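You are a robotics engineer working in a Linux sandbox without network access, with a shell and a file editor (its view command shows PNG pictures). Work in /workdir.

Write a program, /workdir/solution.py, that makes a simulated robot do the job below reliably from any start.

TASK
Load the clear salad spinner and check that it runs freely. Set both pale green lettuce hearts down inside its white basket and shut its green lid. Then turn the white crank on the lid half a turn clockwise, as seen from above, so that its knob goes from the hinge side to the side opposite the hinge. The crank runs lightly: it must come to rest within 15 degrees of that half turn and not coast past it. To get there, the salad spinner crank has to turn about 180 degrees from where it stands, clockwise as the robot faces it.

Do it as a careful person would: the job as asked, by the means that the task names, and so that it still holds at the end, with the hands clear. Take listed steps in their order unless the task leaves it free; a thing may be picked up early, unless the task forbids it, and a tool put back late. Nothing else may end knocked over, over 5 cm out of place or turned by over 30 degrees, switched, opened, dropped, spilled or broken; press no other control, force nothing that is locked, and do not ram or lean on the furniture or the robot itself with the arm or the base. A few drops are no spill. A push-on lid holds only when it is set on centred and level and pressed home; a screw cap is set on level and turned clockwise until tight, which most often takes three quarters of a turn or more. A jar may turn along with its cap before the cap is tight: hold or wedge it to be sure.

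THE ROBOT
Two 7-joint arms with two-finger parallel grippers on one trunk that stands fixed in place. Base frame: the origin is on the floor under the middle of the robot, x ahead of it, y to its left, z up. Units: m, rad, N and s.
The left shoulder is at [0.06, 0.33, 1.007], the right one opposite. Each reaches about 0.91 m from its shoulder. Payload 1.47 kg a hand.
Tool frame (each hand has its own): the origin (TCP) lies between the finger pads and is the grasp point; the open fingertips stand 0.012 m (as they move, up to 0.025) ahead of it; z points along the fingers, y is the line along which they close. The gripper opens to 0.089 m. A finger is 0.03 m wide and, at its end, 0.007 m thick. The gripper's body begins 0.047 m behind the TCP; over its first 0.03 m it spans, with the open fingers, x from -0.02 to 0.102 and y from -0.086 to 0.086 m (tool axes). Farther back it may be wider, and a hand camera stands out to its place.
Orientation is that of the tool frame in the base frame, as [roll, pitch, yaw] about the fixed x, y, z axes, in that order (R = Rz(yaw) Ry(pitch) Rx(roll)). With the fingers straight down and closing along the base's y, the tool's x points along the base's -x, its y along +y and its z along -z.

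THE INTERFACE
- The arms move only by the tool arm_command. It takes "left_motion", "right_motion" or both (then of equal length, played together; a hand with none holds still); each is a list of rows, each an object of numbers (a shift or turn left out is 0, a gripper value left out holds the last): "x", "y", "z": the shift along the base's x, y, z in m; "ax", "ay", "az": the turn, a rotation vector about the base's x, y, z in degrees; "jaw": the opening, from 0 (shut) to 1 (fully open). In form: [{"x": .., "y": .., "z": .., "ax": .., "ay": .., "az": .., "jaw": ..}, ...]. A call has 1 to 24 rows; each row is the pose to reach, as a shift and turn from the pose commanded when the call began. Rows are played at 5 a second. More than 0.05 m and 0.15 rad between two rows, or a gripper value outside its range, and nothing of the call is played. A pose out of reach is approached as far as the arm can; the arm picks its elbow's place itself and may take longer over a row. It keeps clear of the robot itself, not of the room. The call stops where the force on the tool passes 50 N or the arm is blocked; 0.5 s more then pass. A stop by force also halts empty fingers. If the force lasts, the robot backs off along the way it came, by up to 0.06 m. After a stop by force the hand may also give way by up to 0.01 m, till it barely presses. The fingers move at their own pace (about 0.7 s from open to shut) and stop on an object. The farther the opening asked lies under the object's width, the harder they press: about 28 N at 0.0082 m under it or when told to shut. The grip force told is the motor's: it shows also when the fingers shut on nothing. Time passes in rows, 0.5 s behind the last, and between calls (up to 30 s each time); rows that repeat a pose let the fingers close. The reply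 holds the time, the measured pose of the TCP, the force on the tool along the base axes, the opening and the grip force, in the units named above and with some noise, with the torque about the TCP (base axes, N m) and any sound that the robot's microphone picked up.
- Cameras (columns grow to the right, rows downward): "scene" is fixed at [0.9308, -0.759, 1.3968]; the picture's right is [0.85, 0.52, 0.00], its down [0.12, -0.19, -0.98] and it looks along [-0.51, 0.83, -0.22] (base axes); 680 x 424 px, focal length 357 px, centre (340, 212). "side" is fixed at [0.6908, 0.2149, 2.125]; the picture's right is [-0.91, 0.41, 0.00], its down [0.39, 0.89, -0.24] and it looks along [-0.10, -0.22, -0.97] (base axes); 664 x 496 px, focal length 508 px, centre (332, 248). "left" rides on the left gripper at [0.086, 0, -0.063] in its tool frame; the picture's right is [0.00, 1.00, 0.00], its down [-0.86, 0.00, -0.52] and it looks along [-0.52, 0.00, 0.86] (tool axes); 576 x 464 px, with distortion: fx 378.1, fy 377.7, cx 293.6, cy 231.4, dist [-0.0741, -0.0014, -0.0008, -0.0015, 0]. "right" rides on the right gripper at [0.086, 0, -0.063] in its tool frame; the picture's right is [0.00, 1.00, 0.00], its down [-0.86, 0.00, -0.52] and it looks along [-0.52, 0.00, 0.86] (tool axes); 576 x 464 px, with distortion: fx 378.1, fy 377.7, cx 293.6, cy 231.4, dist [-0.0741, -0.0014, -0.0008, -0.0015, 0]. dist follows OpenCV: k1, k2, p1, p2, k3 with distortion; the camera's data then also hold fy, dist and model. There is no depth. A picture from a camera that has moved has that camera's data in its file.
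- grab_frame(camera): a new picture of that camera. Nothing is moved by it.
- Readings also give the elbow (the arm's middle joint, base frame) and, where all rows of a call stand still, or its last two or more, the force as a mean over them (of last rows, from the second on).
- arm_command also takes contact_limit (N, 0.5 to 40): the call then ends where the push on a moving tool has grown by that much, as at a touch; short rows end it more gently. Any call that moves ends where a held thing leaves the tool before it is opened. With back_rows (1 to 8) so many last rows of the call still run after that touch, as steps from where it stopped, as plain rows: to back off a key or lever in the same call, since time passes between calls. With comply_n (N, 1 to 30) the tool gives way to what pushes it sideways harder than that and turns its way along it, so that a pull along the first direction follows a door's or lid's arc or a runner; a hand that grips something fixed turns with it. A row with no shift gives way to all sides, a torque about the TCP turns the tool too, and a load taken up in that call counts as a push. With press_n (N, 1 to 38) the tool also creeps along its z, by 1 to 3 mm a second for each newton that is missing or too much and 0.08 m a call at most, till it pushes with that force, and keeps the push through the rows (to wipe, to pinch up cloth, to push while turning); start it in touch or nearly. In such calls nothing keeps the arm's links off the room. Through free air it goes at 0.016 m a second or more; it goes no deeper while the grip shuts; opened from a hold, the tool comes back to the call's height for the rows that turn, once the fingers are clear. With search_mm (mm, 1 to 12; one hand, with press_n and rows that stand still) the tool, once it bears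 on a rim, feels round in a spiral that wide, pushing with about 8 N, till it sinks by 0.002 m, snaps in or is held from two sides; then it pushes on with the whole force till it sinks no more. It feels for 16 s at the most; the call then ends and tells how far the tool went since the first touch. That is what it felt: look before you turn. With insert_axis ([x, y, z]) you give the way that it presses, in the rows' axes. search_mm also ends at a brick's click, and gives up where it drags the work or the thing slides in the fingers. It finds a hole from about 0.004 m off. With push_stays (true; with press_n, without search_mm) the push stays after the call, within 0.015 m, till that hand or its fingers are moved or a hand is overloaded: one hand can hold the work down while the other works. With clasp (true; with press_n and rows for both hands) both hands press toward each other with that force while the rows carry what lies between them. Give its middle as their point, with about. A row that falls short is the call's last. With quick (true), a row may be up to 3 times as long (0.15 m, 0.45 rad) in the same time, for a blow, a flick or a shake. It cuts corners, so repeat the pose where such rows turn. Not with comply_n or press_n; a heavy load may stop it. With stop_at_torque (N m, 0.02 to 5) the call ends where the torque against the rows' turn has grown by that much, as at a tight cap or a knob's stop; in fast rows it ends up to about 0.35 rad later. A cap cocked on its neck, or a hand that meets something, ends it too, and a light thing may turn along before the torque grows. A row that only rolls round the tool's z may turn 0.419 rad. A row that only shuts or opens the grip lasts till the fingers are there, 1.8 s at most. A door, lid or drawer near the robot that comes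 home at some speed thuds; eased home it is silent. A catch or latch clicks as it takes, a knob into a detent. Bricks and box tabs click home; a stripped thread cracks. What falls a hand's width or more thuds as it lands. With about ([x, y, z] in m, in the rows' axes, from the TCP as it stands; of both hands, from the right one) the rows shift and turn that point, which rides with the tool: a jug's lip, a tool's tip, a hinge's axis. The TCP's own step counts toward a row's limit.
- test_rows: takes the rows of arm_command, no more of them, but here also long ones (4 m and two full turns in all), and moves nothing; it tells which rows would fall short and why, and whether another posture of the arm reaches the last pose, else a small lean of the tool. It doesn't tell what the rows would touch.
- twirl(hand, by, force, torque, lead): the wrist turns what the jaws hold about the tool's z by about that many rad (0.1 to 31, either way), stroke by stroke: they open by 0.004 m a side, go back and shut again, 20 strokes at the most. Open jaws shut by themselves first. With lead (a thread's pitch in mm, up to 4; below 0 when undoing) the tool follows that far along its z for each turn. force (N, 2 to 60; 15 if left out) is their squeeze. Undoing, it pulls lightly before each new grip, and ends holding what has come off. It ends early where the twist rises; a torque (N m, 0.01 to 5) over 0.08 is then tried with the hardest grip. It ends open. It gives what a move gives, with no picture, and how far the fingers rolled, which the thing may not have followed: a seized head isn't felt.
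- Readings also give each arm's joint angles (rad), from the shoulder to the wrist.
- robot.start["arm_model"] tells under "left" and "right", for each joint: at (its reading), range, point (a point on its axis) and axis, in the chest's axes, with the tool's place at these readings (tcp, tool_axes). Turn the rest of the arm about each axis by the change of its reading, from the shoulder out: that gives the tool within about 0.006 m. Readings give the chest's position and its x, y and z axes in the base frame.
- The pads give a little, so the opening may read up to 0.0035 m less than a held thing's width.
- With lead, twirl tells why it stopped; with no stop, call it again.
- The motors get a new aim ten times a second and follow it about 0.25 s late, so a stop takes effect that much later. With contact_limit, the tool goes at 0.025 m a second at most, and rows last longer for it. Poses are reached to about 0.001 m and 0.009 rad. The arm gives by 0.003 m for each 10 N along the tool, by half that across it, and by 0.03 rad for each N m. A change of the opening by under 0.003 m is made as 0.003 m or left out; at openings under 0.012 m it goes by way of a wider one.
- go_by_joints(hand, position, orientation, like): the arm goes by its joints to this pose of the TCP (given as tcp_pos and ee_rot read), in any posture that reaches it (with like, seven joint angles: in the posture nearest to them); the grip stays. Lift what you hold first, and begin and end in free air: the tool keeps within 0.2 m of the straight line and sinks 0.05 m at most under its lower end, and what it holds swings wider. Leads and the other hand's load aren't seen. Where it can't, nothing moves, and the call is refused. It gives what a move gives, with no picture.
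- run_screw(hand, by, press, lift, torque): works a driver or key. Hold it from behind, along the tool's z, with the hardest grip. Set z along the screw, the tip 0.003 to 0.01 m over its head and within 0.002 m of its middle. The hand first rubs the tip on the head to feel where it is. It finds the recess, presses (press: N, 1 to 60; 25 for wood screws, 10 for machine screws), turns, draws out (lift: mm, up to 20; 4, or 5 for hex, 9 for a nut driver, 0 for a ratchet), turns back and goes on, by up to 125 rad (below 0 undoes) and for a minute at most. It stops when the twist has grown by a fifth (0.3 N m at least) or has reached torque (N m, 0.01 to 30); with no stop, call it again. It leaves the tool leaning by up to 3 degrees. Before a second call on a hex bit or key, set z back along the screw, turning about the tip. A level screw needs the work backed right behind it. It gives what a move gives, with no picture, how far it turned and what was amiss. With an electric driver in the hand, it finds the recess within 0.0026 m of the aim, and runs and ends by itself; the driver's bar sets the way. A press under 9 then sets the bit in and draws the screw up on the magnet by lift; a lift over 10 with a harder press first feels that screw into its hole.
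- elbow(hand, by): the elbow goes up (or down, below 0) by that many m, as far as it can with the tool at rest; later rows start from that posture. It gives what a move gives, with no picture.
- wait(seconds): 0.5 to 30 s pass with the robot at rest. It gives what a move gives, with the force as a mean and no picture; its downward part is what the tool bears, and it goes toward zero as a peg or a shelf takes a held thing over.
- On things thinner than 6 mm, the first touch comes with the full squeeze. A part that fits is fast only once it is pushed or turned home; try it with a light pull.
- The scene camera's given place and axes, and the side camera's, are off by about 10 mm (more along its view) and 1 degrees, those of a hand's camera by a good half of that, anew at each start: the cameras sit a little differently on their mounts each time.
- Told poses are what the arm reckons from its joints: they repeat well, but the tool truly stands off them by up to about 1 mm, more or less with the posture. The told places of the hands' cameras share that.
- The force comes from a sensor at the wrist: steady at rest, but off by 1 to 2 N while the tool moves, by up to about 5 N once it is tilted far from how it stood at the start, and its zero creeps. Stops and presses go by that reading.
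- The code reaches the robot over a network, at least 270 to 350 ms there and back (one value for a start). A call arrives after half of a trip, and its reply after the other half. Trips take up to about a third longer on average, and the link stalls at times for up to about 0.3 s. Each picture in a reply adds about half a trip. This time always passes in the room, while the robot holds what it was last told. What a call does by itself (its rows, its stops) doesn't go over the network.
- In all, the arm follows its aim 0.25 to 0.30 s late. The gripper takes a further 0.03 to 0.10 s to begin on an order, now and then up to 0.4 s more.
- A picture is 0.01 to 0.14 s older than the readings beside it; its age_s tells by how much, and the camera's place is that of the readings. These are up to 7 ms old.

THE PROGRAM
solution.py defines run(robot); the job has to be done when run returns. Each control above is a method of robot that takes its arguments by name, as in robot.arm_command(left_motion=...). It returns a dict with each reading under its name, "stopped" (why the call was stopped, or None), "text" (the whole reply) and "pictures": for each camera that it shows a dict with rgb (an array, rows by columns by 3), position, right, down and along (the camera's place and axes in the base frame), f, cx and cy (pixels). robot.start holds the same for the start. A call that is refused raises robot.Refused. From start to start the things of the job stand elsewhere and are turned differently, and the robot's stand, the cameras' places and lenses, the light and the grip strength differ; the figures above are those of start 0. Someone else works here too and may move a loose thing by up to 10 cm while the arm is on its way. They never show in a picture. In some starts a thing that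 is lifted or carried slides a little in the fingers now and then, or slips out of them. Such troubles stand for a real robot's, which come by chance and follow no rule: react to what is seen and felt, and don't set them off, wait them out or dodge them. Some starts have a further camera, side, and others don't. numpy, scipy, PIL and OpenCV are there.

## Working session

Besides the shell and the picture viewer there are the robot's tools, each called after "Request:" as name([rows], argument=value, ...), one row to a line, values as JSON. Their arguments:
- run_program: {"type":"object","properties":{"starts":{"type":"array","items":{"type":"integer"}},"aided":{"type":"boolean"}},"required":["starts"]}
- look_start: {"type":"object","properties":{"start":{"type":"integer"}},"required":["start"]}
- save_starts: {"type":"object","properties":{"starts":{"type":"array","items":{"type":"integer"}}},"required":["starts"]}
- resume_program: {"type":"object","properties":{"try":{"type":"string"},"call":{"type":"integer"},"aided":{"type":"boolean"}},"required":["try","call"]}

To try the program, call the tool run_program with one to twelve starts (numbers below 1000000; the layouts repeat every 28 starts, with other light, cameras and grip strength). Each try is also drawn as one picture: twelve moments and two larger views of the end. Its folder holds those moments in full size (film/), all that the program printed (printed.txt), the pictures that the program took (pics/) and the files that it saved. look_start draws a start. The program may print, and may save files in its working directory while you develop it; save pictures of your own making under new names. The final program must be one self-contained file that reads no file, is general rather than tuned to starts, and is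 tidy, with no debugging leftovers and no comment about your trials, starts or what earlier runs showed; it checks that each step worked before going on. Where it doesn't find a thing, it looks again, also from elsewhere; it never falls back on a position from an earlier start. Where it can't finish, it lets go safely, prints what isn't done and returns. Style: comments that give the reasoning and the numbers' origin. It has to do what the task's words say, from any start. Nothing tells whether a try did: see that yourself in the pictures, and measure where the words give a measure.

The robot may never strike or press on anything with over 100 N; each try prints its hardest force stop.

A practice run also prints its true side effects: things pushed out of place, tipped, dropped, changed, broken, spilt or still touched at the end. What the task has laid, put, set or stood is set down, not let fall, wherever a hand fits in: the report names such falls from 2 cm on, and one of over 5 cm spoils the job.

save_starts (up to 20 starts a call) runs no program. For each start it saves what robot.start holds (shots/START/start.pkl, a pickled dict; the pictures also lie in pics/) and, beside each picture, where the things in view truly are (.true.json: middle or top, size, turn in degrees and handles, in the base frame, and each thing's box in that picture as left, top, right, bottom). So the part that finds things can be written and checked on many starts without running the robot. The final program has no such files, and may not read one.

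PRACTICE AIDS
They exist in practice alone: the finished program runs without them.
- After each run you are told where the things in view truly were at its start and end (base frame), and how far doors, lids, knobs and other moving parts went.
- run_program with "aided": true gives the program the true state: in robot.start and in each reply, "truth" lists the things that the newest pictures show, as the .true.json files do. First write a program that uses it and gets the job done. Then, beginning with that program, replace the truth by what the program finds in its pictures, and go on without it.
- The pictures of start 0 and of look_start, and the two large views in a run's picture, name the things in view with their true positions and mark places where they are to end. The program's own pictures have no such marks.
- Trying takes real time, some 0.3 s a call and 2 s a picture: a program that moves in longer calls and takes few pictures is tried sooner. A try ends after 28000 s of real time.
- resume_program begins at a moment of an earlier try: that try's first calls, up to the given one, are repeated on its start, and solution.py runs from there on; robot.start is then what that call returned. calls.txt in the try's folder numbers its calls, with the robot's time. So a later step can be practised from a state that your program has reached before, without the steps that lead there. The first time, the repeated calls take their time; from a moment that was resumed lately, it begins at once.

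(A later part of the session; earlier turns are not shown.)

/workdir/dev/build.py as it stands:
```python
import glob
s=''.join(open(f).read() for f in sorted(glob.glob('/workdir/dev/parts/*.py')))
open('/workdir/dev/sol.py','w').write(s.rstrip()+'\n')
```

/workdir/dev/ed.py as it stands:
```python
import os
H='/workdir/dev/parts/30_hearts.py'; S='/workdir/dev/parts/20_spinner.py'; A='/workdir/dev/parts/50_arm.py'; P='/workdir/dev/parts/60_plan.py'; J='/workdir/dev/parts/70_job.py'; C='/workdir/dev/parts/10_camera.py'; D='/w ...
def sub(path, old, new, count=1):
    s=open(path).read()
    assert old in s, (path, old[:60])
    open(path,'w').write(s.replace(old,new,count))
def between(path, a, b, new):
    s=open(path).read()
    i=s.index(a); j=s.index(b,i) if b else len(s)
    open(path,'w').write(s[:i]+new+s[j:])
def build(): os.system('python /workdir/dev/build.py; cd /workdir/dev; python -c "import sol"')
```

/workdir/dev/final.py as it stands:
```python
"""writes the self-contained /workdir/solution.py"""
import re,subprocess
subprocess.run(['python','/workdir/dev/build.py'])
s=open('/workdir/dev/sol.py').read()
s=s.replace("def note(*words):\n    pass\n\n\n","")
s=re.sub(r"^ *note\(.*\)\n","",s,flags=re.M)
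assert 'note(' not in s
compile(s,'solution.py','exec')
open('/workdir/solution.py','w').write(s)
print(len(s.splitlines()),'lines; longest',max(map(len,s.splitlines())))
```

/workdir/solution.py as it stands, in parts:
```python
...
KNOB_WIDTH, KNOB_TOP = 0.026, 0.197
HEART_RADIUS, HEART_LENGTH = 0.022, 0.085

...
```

Request:
run_program(starts=[301,412,523,634,745,856,967,1078,1189,1300,1411,1522])

```text
start 301: the program ran to its end; ended at 293 s after 144 calls; force stops 0; side effects: none; picture: runs/037_start301/film.png
truly, at the start (base frame, m): lettuce heart middle [0.685, 0.299, 0.932], turned 157.0 degrees; salad spinner basket inside top [0.65, 0.0, 0.926], turned -90.0 degrees; lettuce heart middle [0.61, -0.478, 0.93], turned -25.0 degrees; salad spinner lid middle [0.782, 0.0, 1.172], turned to 90.0 degrees (shut 0.0, open 100.0); salad spinner crank middle [0.808, 0.0, 1.137], turned to -90.0 degrees (shut 0.0, open 360.0)
truly, at the end (base frame, m): lettuce heart middle [0.63, -0.036, 0.948], turned -124.0 degrees; salad spinner basket inside top [0.65, 0.0, 0.926], turned -40.0 degrees; lettuce heart middle [0.626, 0.025, 0.946], turned 0.0 degrees; salad spinner lid middle [0.646, 0.0, 1.044], turned to -0.0 degrees (shut 0.0, open 100.0); salad spinner crank middle [0.618, -0.002, 1.07], turned to 86.1 degrees (shut 0.0, open 360.0)
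truly, parts that move: salad spinner lid turns from 0 (shut) to 100 (open) degrees: 90 at the start, -0 to 90 on the way, -0 at the end; salad spinner crank turns from 0 (shut) to 360 (open) degrees: -90 at the start, -90 to 86.1 on the way, 86.1 at the end; salad spinner basket turns from 0 (shut) to 360 (open) degrees: -0 at the start, -0.2 to 670 on the way, 670 at the end; coffee mill crank turns from 0 (shut) to 360 (open) degrees: 0 at the start, 0 to 0 on the way, 0 at the end; coffee mill drawer slides from 0 (shut) to 75 (open) mm: 0 at the start, 0 to 0 on the way, 0 at the end; peninsula top drawer slides from 0 (shut) to 408 (open) mm: 0 at the start, 0 to 0 on the way, 0 at the end; peninsula third drawer slides from 0 (shut) to 408 (open) mm: 0 at the start, 0 to 0 on the way, 0 at the end; dumpling press lever turns from 0 (shut) to 105 (open) degrees: 105 at the start, 105 to 105 on the way, 105 at the end
Done: both hearts are in the basket, the lid is shut and the crank has made half a turn.

start 412: the program ran to its end; ended at 323 s after 164 calls; force stops 0; side effects: none; picture: runs/037_start412/film.png
truly, at the start (base frame, m): lettuce heart middle [0.701, -0.172, 0.932], turned 154.0 degrees; salad spinner basket inside top [0.46, -0.46, 0.926], turned -135.0 degrees; lettuce heart middle [0.178, -0.6, 0.93], turned -100.0 degrees; salad spinner lid middle [0.553, -0.553, 1.172], turned to 90.0 degrees (shut 0.0, open 100.0); salad spinner crank middle [0.572, -0.572, 1.137], turned to -90.0 degrees (shut 0.0, open 360.0); salad spinner basket middle [0.46, -0.46, 0.958], turned to -0.0 degrees (shut 0.0, open 360.0); salad spinner middle [0.464, -0.464, 0.975], turned -135.0 degrees
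truly, at the end (base frame, m): lettuce heart middle [0.436, -0.43, 0.948], turned 173.0 degrees; salad spinner basket inside top [0.46, -0.46, 0.926], turned -101.0 degrees; lettuce heart middle [0.474, -0.5, 0.946], turned -87.0 degrees; salad spinner lid middle [0.457, -0.457, 1.044], turned to -0.0 degrees (shut 0.0, open 100.0); salad spinner crank middle [0.438, -0.438, 1.07], turned to 90.1 degrees (shut 0.0, open 360.0); salad spinner basket middle [0.46, -0.46, 0.958], turned to 685.5 degrees (shut 0.0, open 360.0); salad spinner middle [0.464, -0.464, 0.975], turned -135.0 degrees
truly, parts that move: salad spinner lid turns from 0 (shut) to 100 (open) degrees: 90 at the start, -0 to 90.1 on the way, -0 at the end; salad spinner crank turns from 0 (shut) to 360 (open) degrees: -90 at the start, -90 to 90.1 on the way, 90.1 at the end; salad spinner basket turns from 0 (shut) to 360 (open) degrees: -0 at the start, -0.2 to 685.5 on the way, 685.5 at the end; coffee mill crank turns from 0 (shut) to 360 (open) degrees: 0 at the start, 0 to 0 on the way, 0 at the end; dumpling press lever turns from 0 (shut) to 105 (open) degrees: 105 at the start, 105 to 105 on the way, 105 at the end; peninsula top drawer slides from 0 (shut) to 408 (open) mm: 0 at the start, 0 to 0 on the way, 0 at the end; peninsula third drawer slides from 0 (shut) to 408 (open) mm: 0 at the start, 0 to 0 on the way, 0 at the end; coffee mill drawer slides from 0 (shut) to 75 (open) mm: 0 at the start, 0 to 0 on the way, 0 at the end
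Done: both hearts are in the basket, the lid is shut and the crank has made half a turn.

start 523: the program ran to its end; ended at 276 s after 141 calls; force stops 0; side effects: none; picture: runs/037_start523/film.png
truly, at the start (base frame, m): lettuce heart middle [0.614, 0.384, 0.932], turned 61.0 degrees; salad spinner basket inside top [0.65, 0.05, 0.926], turned -90.0 degrees; lettuce heart middle [0.628, -0.389, 0.93], turned 162.0 degrees; salad spinner lid middle [0.782, 0.05, 1.172], turned to 90.0 degrees (shut 0.0, open 100.0); salad spinner crank middle [0.808, 0.05, 1.137], turned to -90.0 degrees (shut 0.0, open 360.0)
truly, at the end (base frame, m): lettuce heart middle [0.674, 0.042, 0.948], turned 116.0 degrees; salad spinner basket inside top [0.651, 0.05, 0.926], turned -59.0 degrees; lettuce heart middle [0.613, 0.042, 0.946], turned -141.0 degrees; salad spinner lid middle [0.647, 0.05, 1.044], turned to -0.0 degrees (shut 0.0, open 100.0); salad spinner crank middle [0.619, 0.05, 1.07], turned to 90.3 degrees (shut 0.0, open 360.0)
truly, parts that move: salad spinner lid turns from 0 (shut) to 100 (open) degrees: 90 at the start, -0 to 90 on the way, -0 at the end; salad spinner crank turns from 0 (shut) to 360 (open) degrees: -90 at the start, -90 to 90.3 on the way, 90.3 at the end; salad spinner basket turns from 0 (shut) to 360 (open) degrees: -0 at the start, -0.7 to 688.5 on the way, 688.5 at the end; peninsula top drawer slides from 0 (shut) to 408 (open) mm: 0 at the start, 0 to 0 on the way, 0 at the end; dumpling press lever turns from 0 (shut) to 105 (open) degrees: 105 at the start, 105 to 105 on the way, 105 at the end; peninsula third drawer slides from 0 (shut) to 408 (open) mm: 0 at the start, 0 to 0 on the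 way, 0 at the end; coffee mill crank turns from 0 (shut) to 360 (open) degrees: 0 at the start, 0 to 0 on the way, 0 at the end; coffee mill drawer slides from 0 (shut) to 75 (open) mm: 0 at the start, 0 to 0 on the way, 0 at the end
Done: both hearts are in the basket, the lid is shut and the crank has made half a turn.

start 634: the program ran to its end; ended at 292 s after 145 calls; force stops 0; side effects: none; picture: runs/037_start634/film.png
truly, at the start (base frame, m): lettuce heart middle [0.703, 0.396, 0.932], turned -88.0 degrees; salad spinner basket inside top [0.65, 0.0, 0.926], turned -90.0 degrees; lettuce heart middle [0.589, -0.476, 0.93], turned -116.0 degrees; salad spinner lid middle [0.782, 0.0, 1.172], turned to 90.0 degrees (shut 0.0, open 100.0); salad spinner crank middle [0.808, 0.0, 1.137], turned to -90.0 degrees (shut 0.0, open 360.0)
truly, at the end (base frame, m): lettuce heart middle [0.628, 0.038, 0.947], turned -63.0 degrees; salad spinner basket inside top [0.645, 0.0, 0.926], turned -46.0 degrees; lettuce heart middle [0.669, -0.019, 0.946], turned -94.0 degrees; salad spinner lid middle [0.641, 0.0, 1.044], turned to -0.0 degrees (shut 0.0, open 100.0); salad spinner crank middle [0.614, -0.001, 1.07], turned to 87.6 degrees (shut 0.0, open 360.0)
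truly, parts that move: salad spinner lid turns from 0 (shut) to 100 (open) degrees: 90 at the start, -0 to 90.1 on the way, -0 at the end; salad spinner crank turns from 0 (shut) to 360 (open) degrees: -90 at the start, -90 to 87.6 on the way, 87.6 at the end; salad spinner basket turns from 0 (shut) to 360 (open) degrees: -0 at the start, -1.7 to 675.8 on the way, 675.8 at the end; coffee mill crank turns from 0 (shut) to 360 (open) degrees: 0 at the start, 0 to 0 on the way, 0 at the end; coffee mill drawer slides from 0 (shut) to 75 (open) mm: 0 at the start, 0 to 0 on the way, 0 at the end; peninsula top drawer slides from 0 (shut) to 408 (open) mm: 0 at the start, 0 to 0 on the way, 0 at the end; dumpling press lever turns from 0 (shut) to 105 (open) degrees: 105 at the start, 105 to 105 on the way, 105 at the end
Done: both hearts are in the basket, the lid is shut and the crank has made half a turn.

start 745: the program ran to its end; ended at 283 s after 144 calls; force stops 0; side effects: none; picture: runs/037_start745/film.png
truly, at the start (base frame, m): lettuce heart middle [0.643, 0.451, 0.932], turned 155.0 degrees; salad spinner basket inside top [0.65, 0.0, 0.926], turned -90.0 degrees; lettuce heart middle [0.543, -0.344, 0.93], turned 55.0 degrees; salad spinner lid middle [0.782, 0.0, 1.172], turned to 90.0 degrees (shut 0.0, open 100.0); salad spinner crank middle [0.808, 0.0, 1.137], turned to -90.0 degrees (shut 0.0, open 360.0)
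truly, at the end (base frame, m): lettuce heart middle [0.685, -0.013, 0.948], turned 153.0 degrees; salad spinner basket inside top [0.65, 0.0, 0.926], turned -56.0 degrees; lettuce heart middle [0.623, -0.014, 0.946], turned 82.0 degrees; salad spinner lid middle [0.646, 0.0, 1.044], turned to -0.0 degrees (shut 0.0, open 100.0); salad spinner crank middle [0.618, 0.0, 1.07], turned to 89.7 degrees (shut 0.0, open 360.0)
truly, parts that move: salad spinner lid turns from 0 (shut) to 100 (open) degrees: 90 at the start, -0 to 90 on the way, -0 at the end; salad spinner crank turns from 0 (shut) to 360 (open) degrees: -90 at the start, -90 to 89.7 on the way, 89.7 at the end; salad spinner basket turns from 0 (shut) to 360 (open) degrees: -0 at the start, -0.6 to 685.4 on the way, 685.4 at the end; coffee mill crank turns from 0 (shut) to 360 (open) degrees: 0 at the start, 0 to 0 on the way, 0 at the end; coffee mill drawer slides from 0 (shut) to 75 (open) mm: 0 at the start, 0 to 0 on the way, 0 at the end; peninsula top drawer slides from 0 (shut) to 408 (open) mm: 0 at the start, 0 to 0 on the way, 0 at the end; peninsula third drawer slides from 0 (shut) to 408 (open) mm: 0 at the start, 0 to 0 on the way, 0 at the end; dumpling press lever turns from 0 (shut) to 105 (open) degrees: 105 at the start, 105 to 105 on the way, 105 at the end
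Done: both hearts are in the basket, the lid is shut and the crank has made half a turn.

start 856: the program ran to its end; ended at 275 s after 139 calls; force stops 0; side effects: none; picture: runs/037_start856/film.png
truly, at the start (base frame, m): lettuce heart middle [0.611, 0.194, 0.932], turned -137.0 degrees; salad spinner basket inside top [0.65, 0.0, 0.926], turned -90.0 degrees; lettuce heart middle [0.61, -0.444, 0.93], turned 52.0 degrees; salad spinner lid middle [0.782, 0.0, 1.172], turned to 90.0 degrees (shut 0.0, open 100.0); salad spinner crank middle [0.808, 0.0, 1.137], turned to -90.0 degrees (shut 0.0, open 360.0)
truly, at the end (base frame, m): lettuce heart middle [0.691, 0.009, 0.948], turned -101.0 degrees; salad spinner basket inside top [0.65, 0.0, 0.926], turned -55.0 degrees; lettuce heart middle [0.629, 0.036, 0.946], turned 107.0 degrees; salad spinner lid middle [0.646, 0.0, 1.044], turned to -0.0 degrees (shut 0.0, open 100.0); salad spinner crank middle [0.618, 0.0, 1.07], turned to 89.5 degrees (shut 0.0, open 360.0)
truly, parts that move: salad spinner lid turns from 0 (shut) to 100 (open) degrees: 90 at the start, -0 to 90 on the way, -0 at the end; salad spinner crank turns from 0 (shut) to 360 (open) degrees: -90 at the start, -90 to 89.5 on the way, 89.5 at the end; salad spinner basket turns from 0 (shut) to 360 (open) degrees: -0 at the start, -2 to 684.3 on the way, 684.3 at the end; peninsula top drawer slides from 0 (shut) to 408 (open) mm: 0 at the start, 0 to 0 on the way, 0 at the end; dumpling press lever turns from 0 (shut) to 105 (open) degrees: 105 at the start, 105 to 105 on the way, 105 at the end; coffee mill drawer slides from 0 (shut) to 75 (open) mm: 0 at the start, 0 to 0 on the way, 0 at the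 end; peninsula third drawer slides from 0 (shut) to 408 (open) mm: 0 at the start, 0 to 0 on the way, 0 at the end; coffee mill crank turns from 0 (shut) to 360 (open) degrees: 0 at the start, 0 to 0 on the way, 0 at the end
Done: both hearts are in the basket, the lid is shut and the crank has made half a turn.

start 967: the program ran to its end; ended at 263 s after 138 calls; force stops 0; side effects: none; picture: runs/037_start967/film.png
truly, at the start (base frame, m): lettuce heart middle [0.518, 0.346, 0.932], turned -132.0 degrees; salad spinner basket inside top [0.65, -0.05, 0.926], turned -90.0 degrees; lettuce heart middle [0.612, -0.398, 0.93], turned -3.0 degrees; salad spinner lid middle [0.782, -0.05, 1.172], turned to 90.0 degrees (shut 0.0, open 100.0); salad spinner crank middle [0.808, -0.05, 1.137], turned to -90.0 degrees (shut 0.0, open 360.0)
truly, at the end (base frame, m): lettuce heart middle [0.635, -0.076, 0.948], turned -145.0 degrees; salad spinner basket inside top [0.65, -0.05, 0.926], turned -58.0 degrees; lettuce heart middle [0.661, -0.006, 0.946], turned 43.0 degrees; salad spinner lid middle [0.646, -0.05, 1.044], turned to -0.0 degrees (shut 0.0, open 100.0); salad spinner crank middle [0.619, -0.05, 1.07], turned to 90.3 degrees (shut 0.0, open 360.0)
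truly, parts that move: salad spinner lid turns from 0 (shut) to 100 (open) degrees: 90 at the start, -0 to 90 on the way, -0 at the end; salad spinner crank turns from 0 (shut) to 360 (open) degrees: -90 at the start, -90 to 90.3 on the way, 90.3 at the end; salad spinner basket turns from 0 (shut) to 360 (open) degrees: -0 at the start, -0.1 to 687.9 on the way, 687.9 at the end; peninsula top drawer slides from 0 (shut) to 408 (open) mm: 0 at the start, 0 to 0 on the way, 0 at the end; peninsula third drawer slides from 0 (shut) to 408 (open) mm: 0 at the start, 0 to 0 on the way, 0 at the end; coffee mill crank turns from 0 (shut) to 360 (open) degrees: 0 at the start, 0 to 0 on the way, 0 at the end; coffee mill drawer slides from 0 (shut) to 75 (open) mm: 0 at the start, 0 to 0 on the way, 0 at the end; nutcracker lever turns from 0 (shut) to 105 (open) degrees: 105 at the start, 105 to 105 on the way, 105 at the end
Done: both hearts are in the basket, the lid is shut and the crank has made half a turn.

start 1078: the program ran to its end; ended at 291 s after 146 calls; force stops 0; side effects: none; picture: runs/037_start1078/film.png
truly, at the start (base frame, m): lettuce heart middle [0.662, 0.244, 0.932], turned 105.0 degrees; salad spinner basket inside top [0.65, 0.0, 0.926], turned -90.0 degrees; lettuce heart middle [0.537, -0.448, 0.93], turned -83.0 degrees; salad spinner lid middle [0.782, 0.0, 1.172], turned to 90.0 degrees (shut 0.0, open 100.0); salad spinner crank middle [0.808, 0.0, 1.137], turned to -90.0 degrees (shut 0.0, open 360.0)
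truly, at the end (base frame, m): lettuce heart middle [0.66, 0.033, 0.948], turned 127.0 degrees; salad spinner basket inside top [0.65, 0.0, 0.926], turned -55.0 degrees; lettuce heart middle [0.618, -0.018, 0.946], turned 34.0 degrees; salad spinner lid middle [0.646, 0.0, 1.044], turned to -0.0 degrees (shut 0.0, open 100.0); salad spinner crank middle [0.618, 0.0, 1.07], turned to 89.1 degrees (shut 0.0, open 360.0)
truly, parts that move: salad spinner lid turns from 0 (shut) to 100 (open) degrees: 90 at the start, -0 to 90 on the way, -0 at the end; salad spinner crank turns from 0 (shut) to 360 (open) degrees: -90 at the start, -90 to 89.1 on the way, 89.1 at the end; salad spinner basket turns from 0 (shut) to 360 (open) degrees: -0 at the start, -0 to 685.1 on the way, 685.1 at the end; peninsula top drawer slides from 0 (shut) to 408 (open) mm: 0 at the start, 0 to 0 on the way, 0 at the end; dumpling press lever turns from 0 (shut) to 105 (open) degrees: 105 at the start, 105 to 105 on the way, 105 at the end; coffee mill drawer slides from 0 (shut) to 75 (open) mm: 0 at the start, 0 to 0 on the way, 0 at the end; peninsula third drawer slides from 0 (shut) to 408 (open) mm: 0 at the start, 0 to 0 on the way, 0 at the end; coffee mill crank turns from 0 (shut) to 360 (open) degrees: 0 at the start, 0 to 0 on the way, 0 at the end
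Done: both hearts are in the basket, the lid is shut and the crank has made half a turn.

start 1189: the program ran to its end; ended at 399 s after 204 calls; force stops 0; side effects: none; picture: runs/037_start1189/film.png
truly, at the start (base frame, m): lettuce heart middle [0.551, 0.206, 0.932], turned 140.0 degrees; salad spinner basket inside top [0.65, 0.0, 0.926], turned -90.0 degrees; lettuce heart middle [0.598, -0.48, 0.93], turned 72.0 degrees; salad spinner lid middle [0.782, 0.0, 1.172], turned to 90.0 degrees (shut 0.0, open 100.0); salad spinner crank middle [0.808, 0.0, 1.137], turned to -90.0 degrees (shut 0.0, open 360.0)
truly, at the end (base frame, m): lettuce heart middle [0.651, -0.023, 0.938], turned 180.0 degrees; salad spinner basket inside top [0.65, 0.0, 0.926], turned -62.0 degrees; lettuce heart middle [0.659, 0.04, 0.946], turned 52.0 degrees; salad spinner lid middle [0.646, 0.0, 1.044], turned to -0.0 degrees (shut 0.0, open 100.0); salad spinner crank middle [0.618, 0.0, 1.07], turned to 89.2 degrees (shut 0.0, open 360.0)
truly, parts that move: salad spinner lid turns from 0 (shut) to 100 (open) degrees: 90 at the start, -0 to 90.2 on the way, -0 at the end; salad spinner crank turns from 0 (shut) to 360 (open) degrees: -90 at the start, -90 to 89.2 on the way, 89.2 at the end; salad spinner basket turns from 0 (shut) to 360 (open) degrees: -0 at the start, -0 to 691.3 on the way, 691.3 at the end; peninsula top drawer slides from 0 (shut) to 408 (open) mm: 0 at the start, 0 to 0 on the way, 0 at the end; peninsula third drawer slides from 0 (shut) to 408 (open) mm: 0 at the start, 0 to 0 on the way, 0 at the end; dumpling press lever turns from 0 (shut) to 105 (open) degrees: 105 at the start, 105 to 105 on the way, 105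 at the end; coffee mill drawer slides from 0 (shut) to 75 (open) mm: 0 at the start, 0 to 0 on the way, 0 at the end; coffee mill crank turns from 0 (shut) to 360 (open) degrees: 0 at the start, 0 to 0 on the way, 0 at the end
Trying again: what the left hand held slipped out of its fingers
Trying again: what the left hand held slipped out of its fingers
Done: both hearts are in the basket, the lid is shut and the crank has made half a turn.

start 1300: the program ran to its end; ended at 286 s after 146 calls; force stops 0; side effects: none; picture: runs/037_start1300/film.png
truly, at the start (base frame, m): lettuce heart middle [0.664, 0.388, 0.932], turned 170.0 degrees; salad spinner basket inside top [0.65, 0.0, 0.926], turned -90.0 degrees; lettuce heart middle [0.641, -0.485, 0.93], turned 119.0 degrees; salad spinner lid middle [0.782, 0.0, 1.172], turned to 90.0 degrees (shut 0.0, open 100.0); salad spinner crank middle [0.808, 0.0, 1.137], turned to -90.0 degrees (shut 0.0, open 360.0)
truly, at the end (base frame, m): lettuce heart middle [0.66, -0.032, 0.948], turned 132.0 degrees; salad spinner basket inside top [0.65, 0.0, 0.926], turned -66.0 degrees; lettuce heart middle [0.643, 0.028, 0.946], turned 173.0 degrees; salad spinner lid middle [0.646, 0.0, 1.044], turned to -0.0 degrees (shut 0.0, open 100.0); salad spinner crank middle [0.618, 0.001, 1.07], turned to 92.2 degrees (shut 0.0, open 360.0)
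truly, parts that move: salad spinner lid turns from 0 (shut) to 100 (open) degrees: 90 at the start, -0 to 90 on the way, -0 at the end; salad spinner crank turns from 0 (shut) to 360 (open) degrees: -90 at the start, -90 to 92.2 on the way, 92.2 at the end; salad spinner basket turns from 0 (shut) to 360 (open) degrees: -0 at the start, -0.2 to 696.2 on the way, 696.2 at the end; coffee mill crank turns from 0 (shut) to 360 (open) degrees: 0 at the start, 0 to 0 on the way, 0 at the end; coffee mill drawer slides from 0 (shut) to 75 (open) mm: 0 at the start, 0 to 0 on the way, 0 at the end; peninsula top drawer slides from 0 (shut) to 408 (open) mm: 0 at the start, 0 to 0 on the way, 0 at the end; peninsula third drawer slides from 0 (shut) to 408 (open) mm: 0 at the start, 0 to 0 on the way, 0 at the end; dumpling press lever turns from 0 (shut) to 105 (open) degrees: 105 at the start, 105 to 105 on the way, 105 at the end
Done: both hearts are in the basket, the lid is shut and the crank has made half a turn.

start 1411: the program ran to its end; ended at 269 s after 139 calls; force stops 0; side effects: none; picture: runs/037_start1411/film.png
truly, at the start (base frame, m): lettuce heart middle [0.582, 0.491, 0.932], turned -110.0 degrees; salad spinner basket inside top [0.65, 0.05, 0.926], turned -90.0 degrees; lettuce heart middle [0.534, -0.342, 0.93], turned 67.0 degrees; salad spinner lid middle [0.782, 0.05, 1.172], turned to 90.0 degrees (shut 0.0, open 100.0); salad spinner crank middle [0.808, 0.05, 1.137], turned to -90.0 degrees (shut 0.0, open 360.0)
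truly, at the end (base frame, m): lettuce heart middle [0.616, 0.026, 0.948], turned -115.0 degrees; salad spinner basket inside top [0.65, 0.05, 0.926], turned -55.0 degrees; lettuce heart middle [0.682, 0.037, 0.946], turned 113.0 degrees; salad spinner lid middle [0.646, 0.05, 1.044], turned to -0.0 degrees (shut 0.0, open 100.0); salad spinner crank middle [0.619, 0.05, 1.07], turned to 89.6 degrees (shut 0.0, open 360.0)
truly, parts that move: salad spinner lid turns from 0 (shut) to 100 (open) degrees: 90 at the start, -0 to 90 on the way, -0 at the end; salad spinner crank turns from 0 (shut) to 360 (open) degrees: -90 at the start, -90 to 89.6 on the way, 89.6 at the end; salad spinner basket turns from 0 (shut) to 360 (open) degrees: -0 at the start, -0.7 to 684.6 on the way, 684.6 at the end; coffee mill crank turns from 0 (shut) to 360 (open) degrees: 0 at the start, 0 to 0 on the way, 0 at the end; coffee mill drawer slides from 0 (shut) to 75 (open) mm: 0 at the start, 0 to 0 on the way, 0 at the end; peninsula top drawer slides from 0 (shut) to 408 (open) mm: 0 at the start, 0 to 0 on the way, 0 at the end; dumpling press lever turns from 0 (shut) to 105 (open) degrees: 105 at the start, 105 to 105 on the way, 105 at the end; nutcracker lever turns from 0 (shut) to 105 (open) degrees: 105 at the start, 105 to 105 on the way, 105 at the end
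Done: both hearts are in the basket, the lid is shut and the crank has made half a turn.

start 1522: the program ran to its end; ended at 265 s after 136 calls; force stops 0; side effects: none; picture: runs/037_start1522/film.png
truly, at the start (base frame, m): lettuce heart middle [0.648, 0.375, 0.932], turned 153.0 degrees; salad spinner basket inside top [0.65, 0.05, 0.926], turned -90.0 degrees; lettuce heart middle [0.562, -0.215, 0.93], turned -25.0 degrees; salad spinner lid middle [0.782, 0.05, 1.172], turned to 90.0 degrees (shut 0.0, open 100.0); salad spinner crank middle [0.808, 0.05, 1.137], turned to -90.0 degrees (shut 0.0, open 360.0)
truly, at the end (base frame, m): lettuce heart middle [0.663, 0.014, 0.948], turned 145.0 degrees; salad spinner basket inside top [0.65, 0.05, 0.926], turned -63.0 degrees; lettuce heart middle [0.626, 0.068, 0.946], turned 18.0 degrees; salad spinner lid middle [0.646, 0.05, 1.044], turned to -0.0 degrees (shut 0.0, open 100.0); salad spinner crank middle [0.619, 0.05, 1.07], turned to 89.8 degrees (shut 0.0, open 360.0)
truly, parts that move: salad spinner lid turns from 0 (shut) to 100 (open) degrees: 90 at the start, -0 to 90 on the way, -0 at the end; salad spinner crank turns from 0 (shut) to 360 (open) degrees: -90 at the start, -90 to 89.8 on the way, 89.8 at the end; salad spinner basket turns from 0 (shut) to 360 (open) degrees: -0 at the start, -0.2 to 692.7 on the way, 692.7 at the end; coffee mill crank turns from 0 (shut) to 360 (open) degrees: 0 at the start, 0 to 0 on the way, 0 at the end; coffee mill drawer slides from 0 (shut) to 75 (open) mm: 0 at the start, 0 to 0 on the way, 0 at the end; peninsula top drawer slides from 0 (shut) to 408 (open) mm: 0 at the start, 0 to 0 on the way, 0 at the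 end; peninsula third drawer slides from 0 (shut) to 408 (open) mm: 0 at the start, 0 to 0 on the way, 0 at the end; dumpling press lever turns from 0 (shut) to 105 (open) degrees: 105 at the start, 105 to 105 on the way, 105 at the end
Done: both hearts are in the basket, the lid is shut and the crank has made half a turn.
```

View /workdir/runs/037_start1189/film.png

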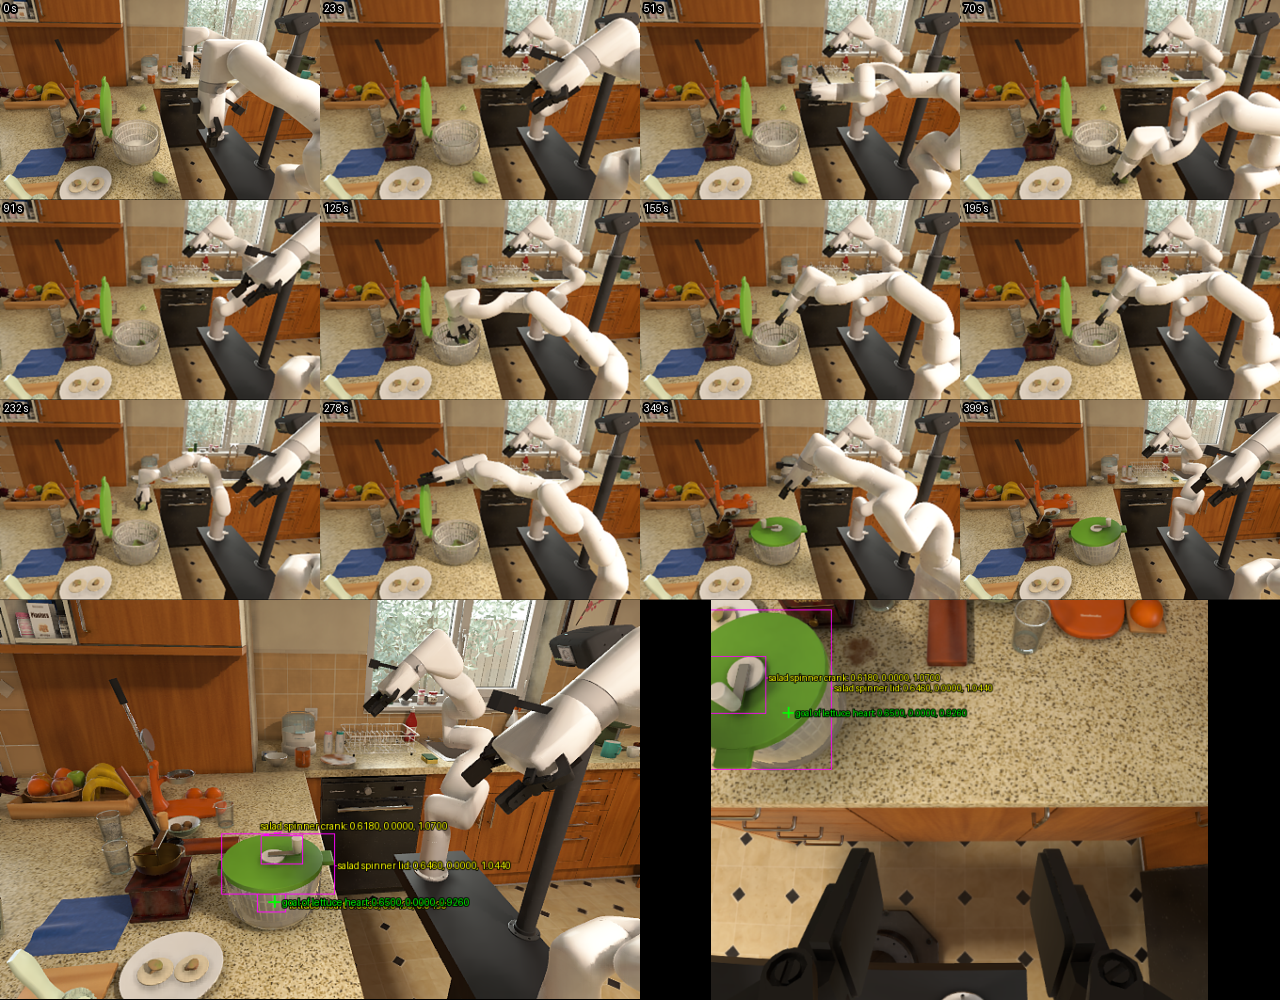

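```bash
cd /workdir/dev; python - <<'E'
from ed import *
sub(D,"HEART_RADIUS, HEART_LENGTH = 0.022, 0.085","HEART_RADIUS = 0.022  # half the thickness of a lettuce heart, which is about 0.085 m long")
build()
E
cd ..; python dev/final.py; diff solution.py dev/good_v3.py; cp solution.py dev/good_v4.py; python -c "
print([ (s, s%28) for s in (2016,2045,2074,2103,2133,2162,2191,2221,2262,2291,2321,2351)])"
```

```text
1527 lines; longest 120
37c37
< HEART_RADIUS = 0.022  # half the thickness of a lettuce heart, which is about 0.085 m long
---
> HEART_RADIUS, HEART_LENGTH = 0.022, 0.085
[(2016, 0), (2045, 1), (2074, 2), (2103, 3), (2133, 5), (2162, 6), (2191, 7), (2221, 9), (2262, 22), (2291, 23), (2321, 25), (2351, 27)]
```

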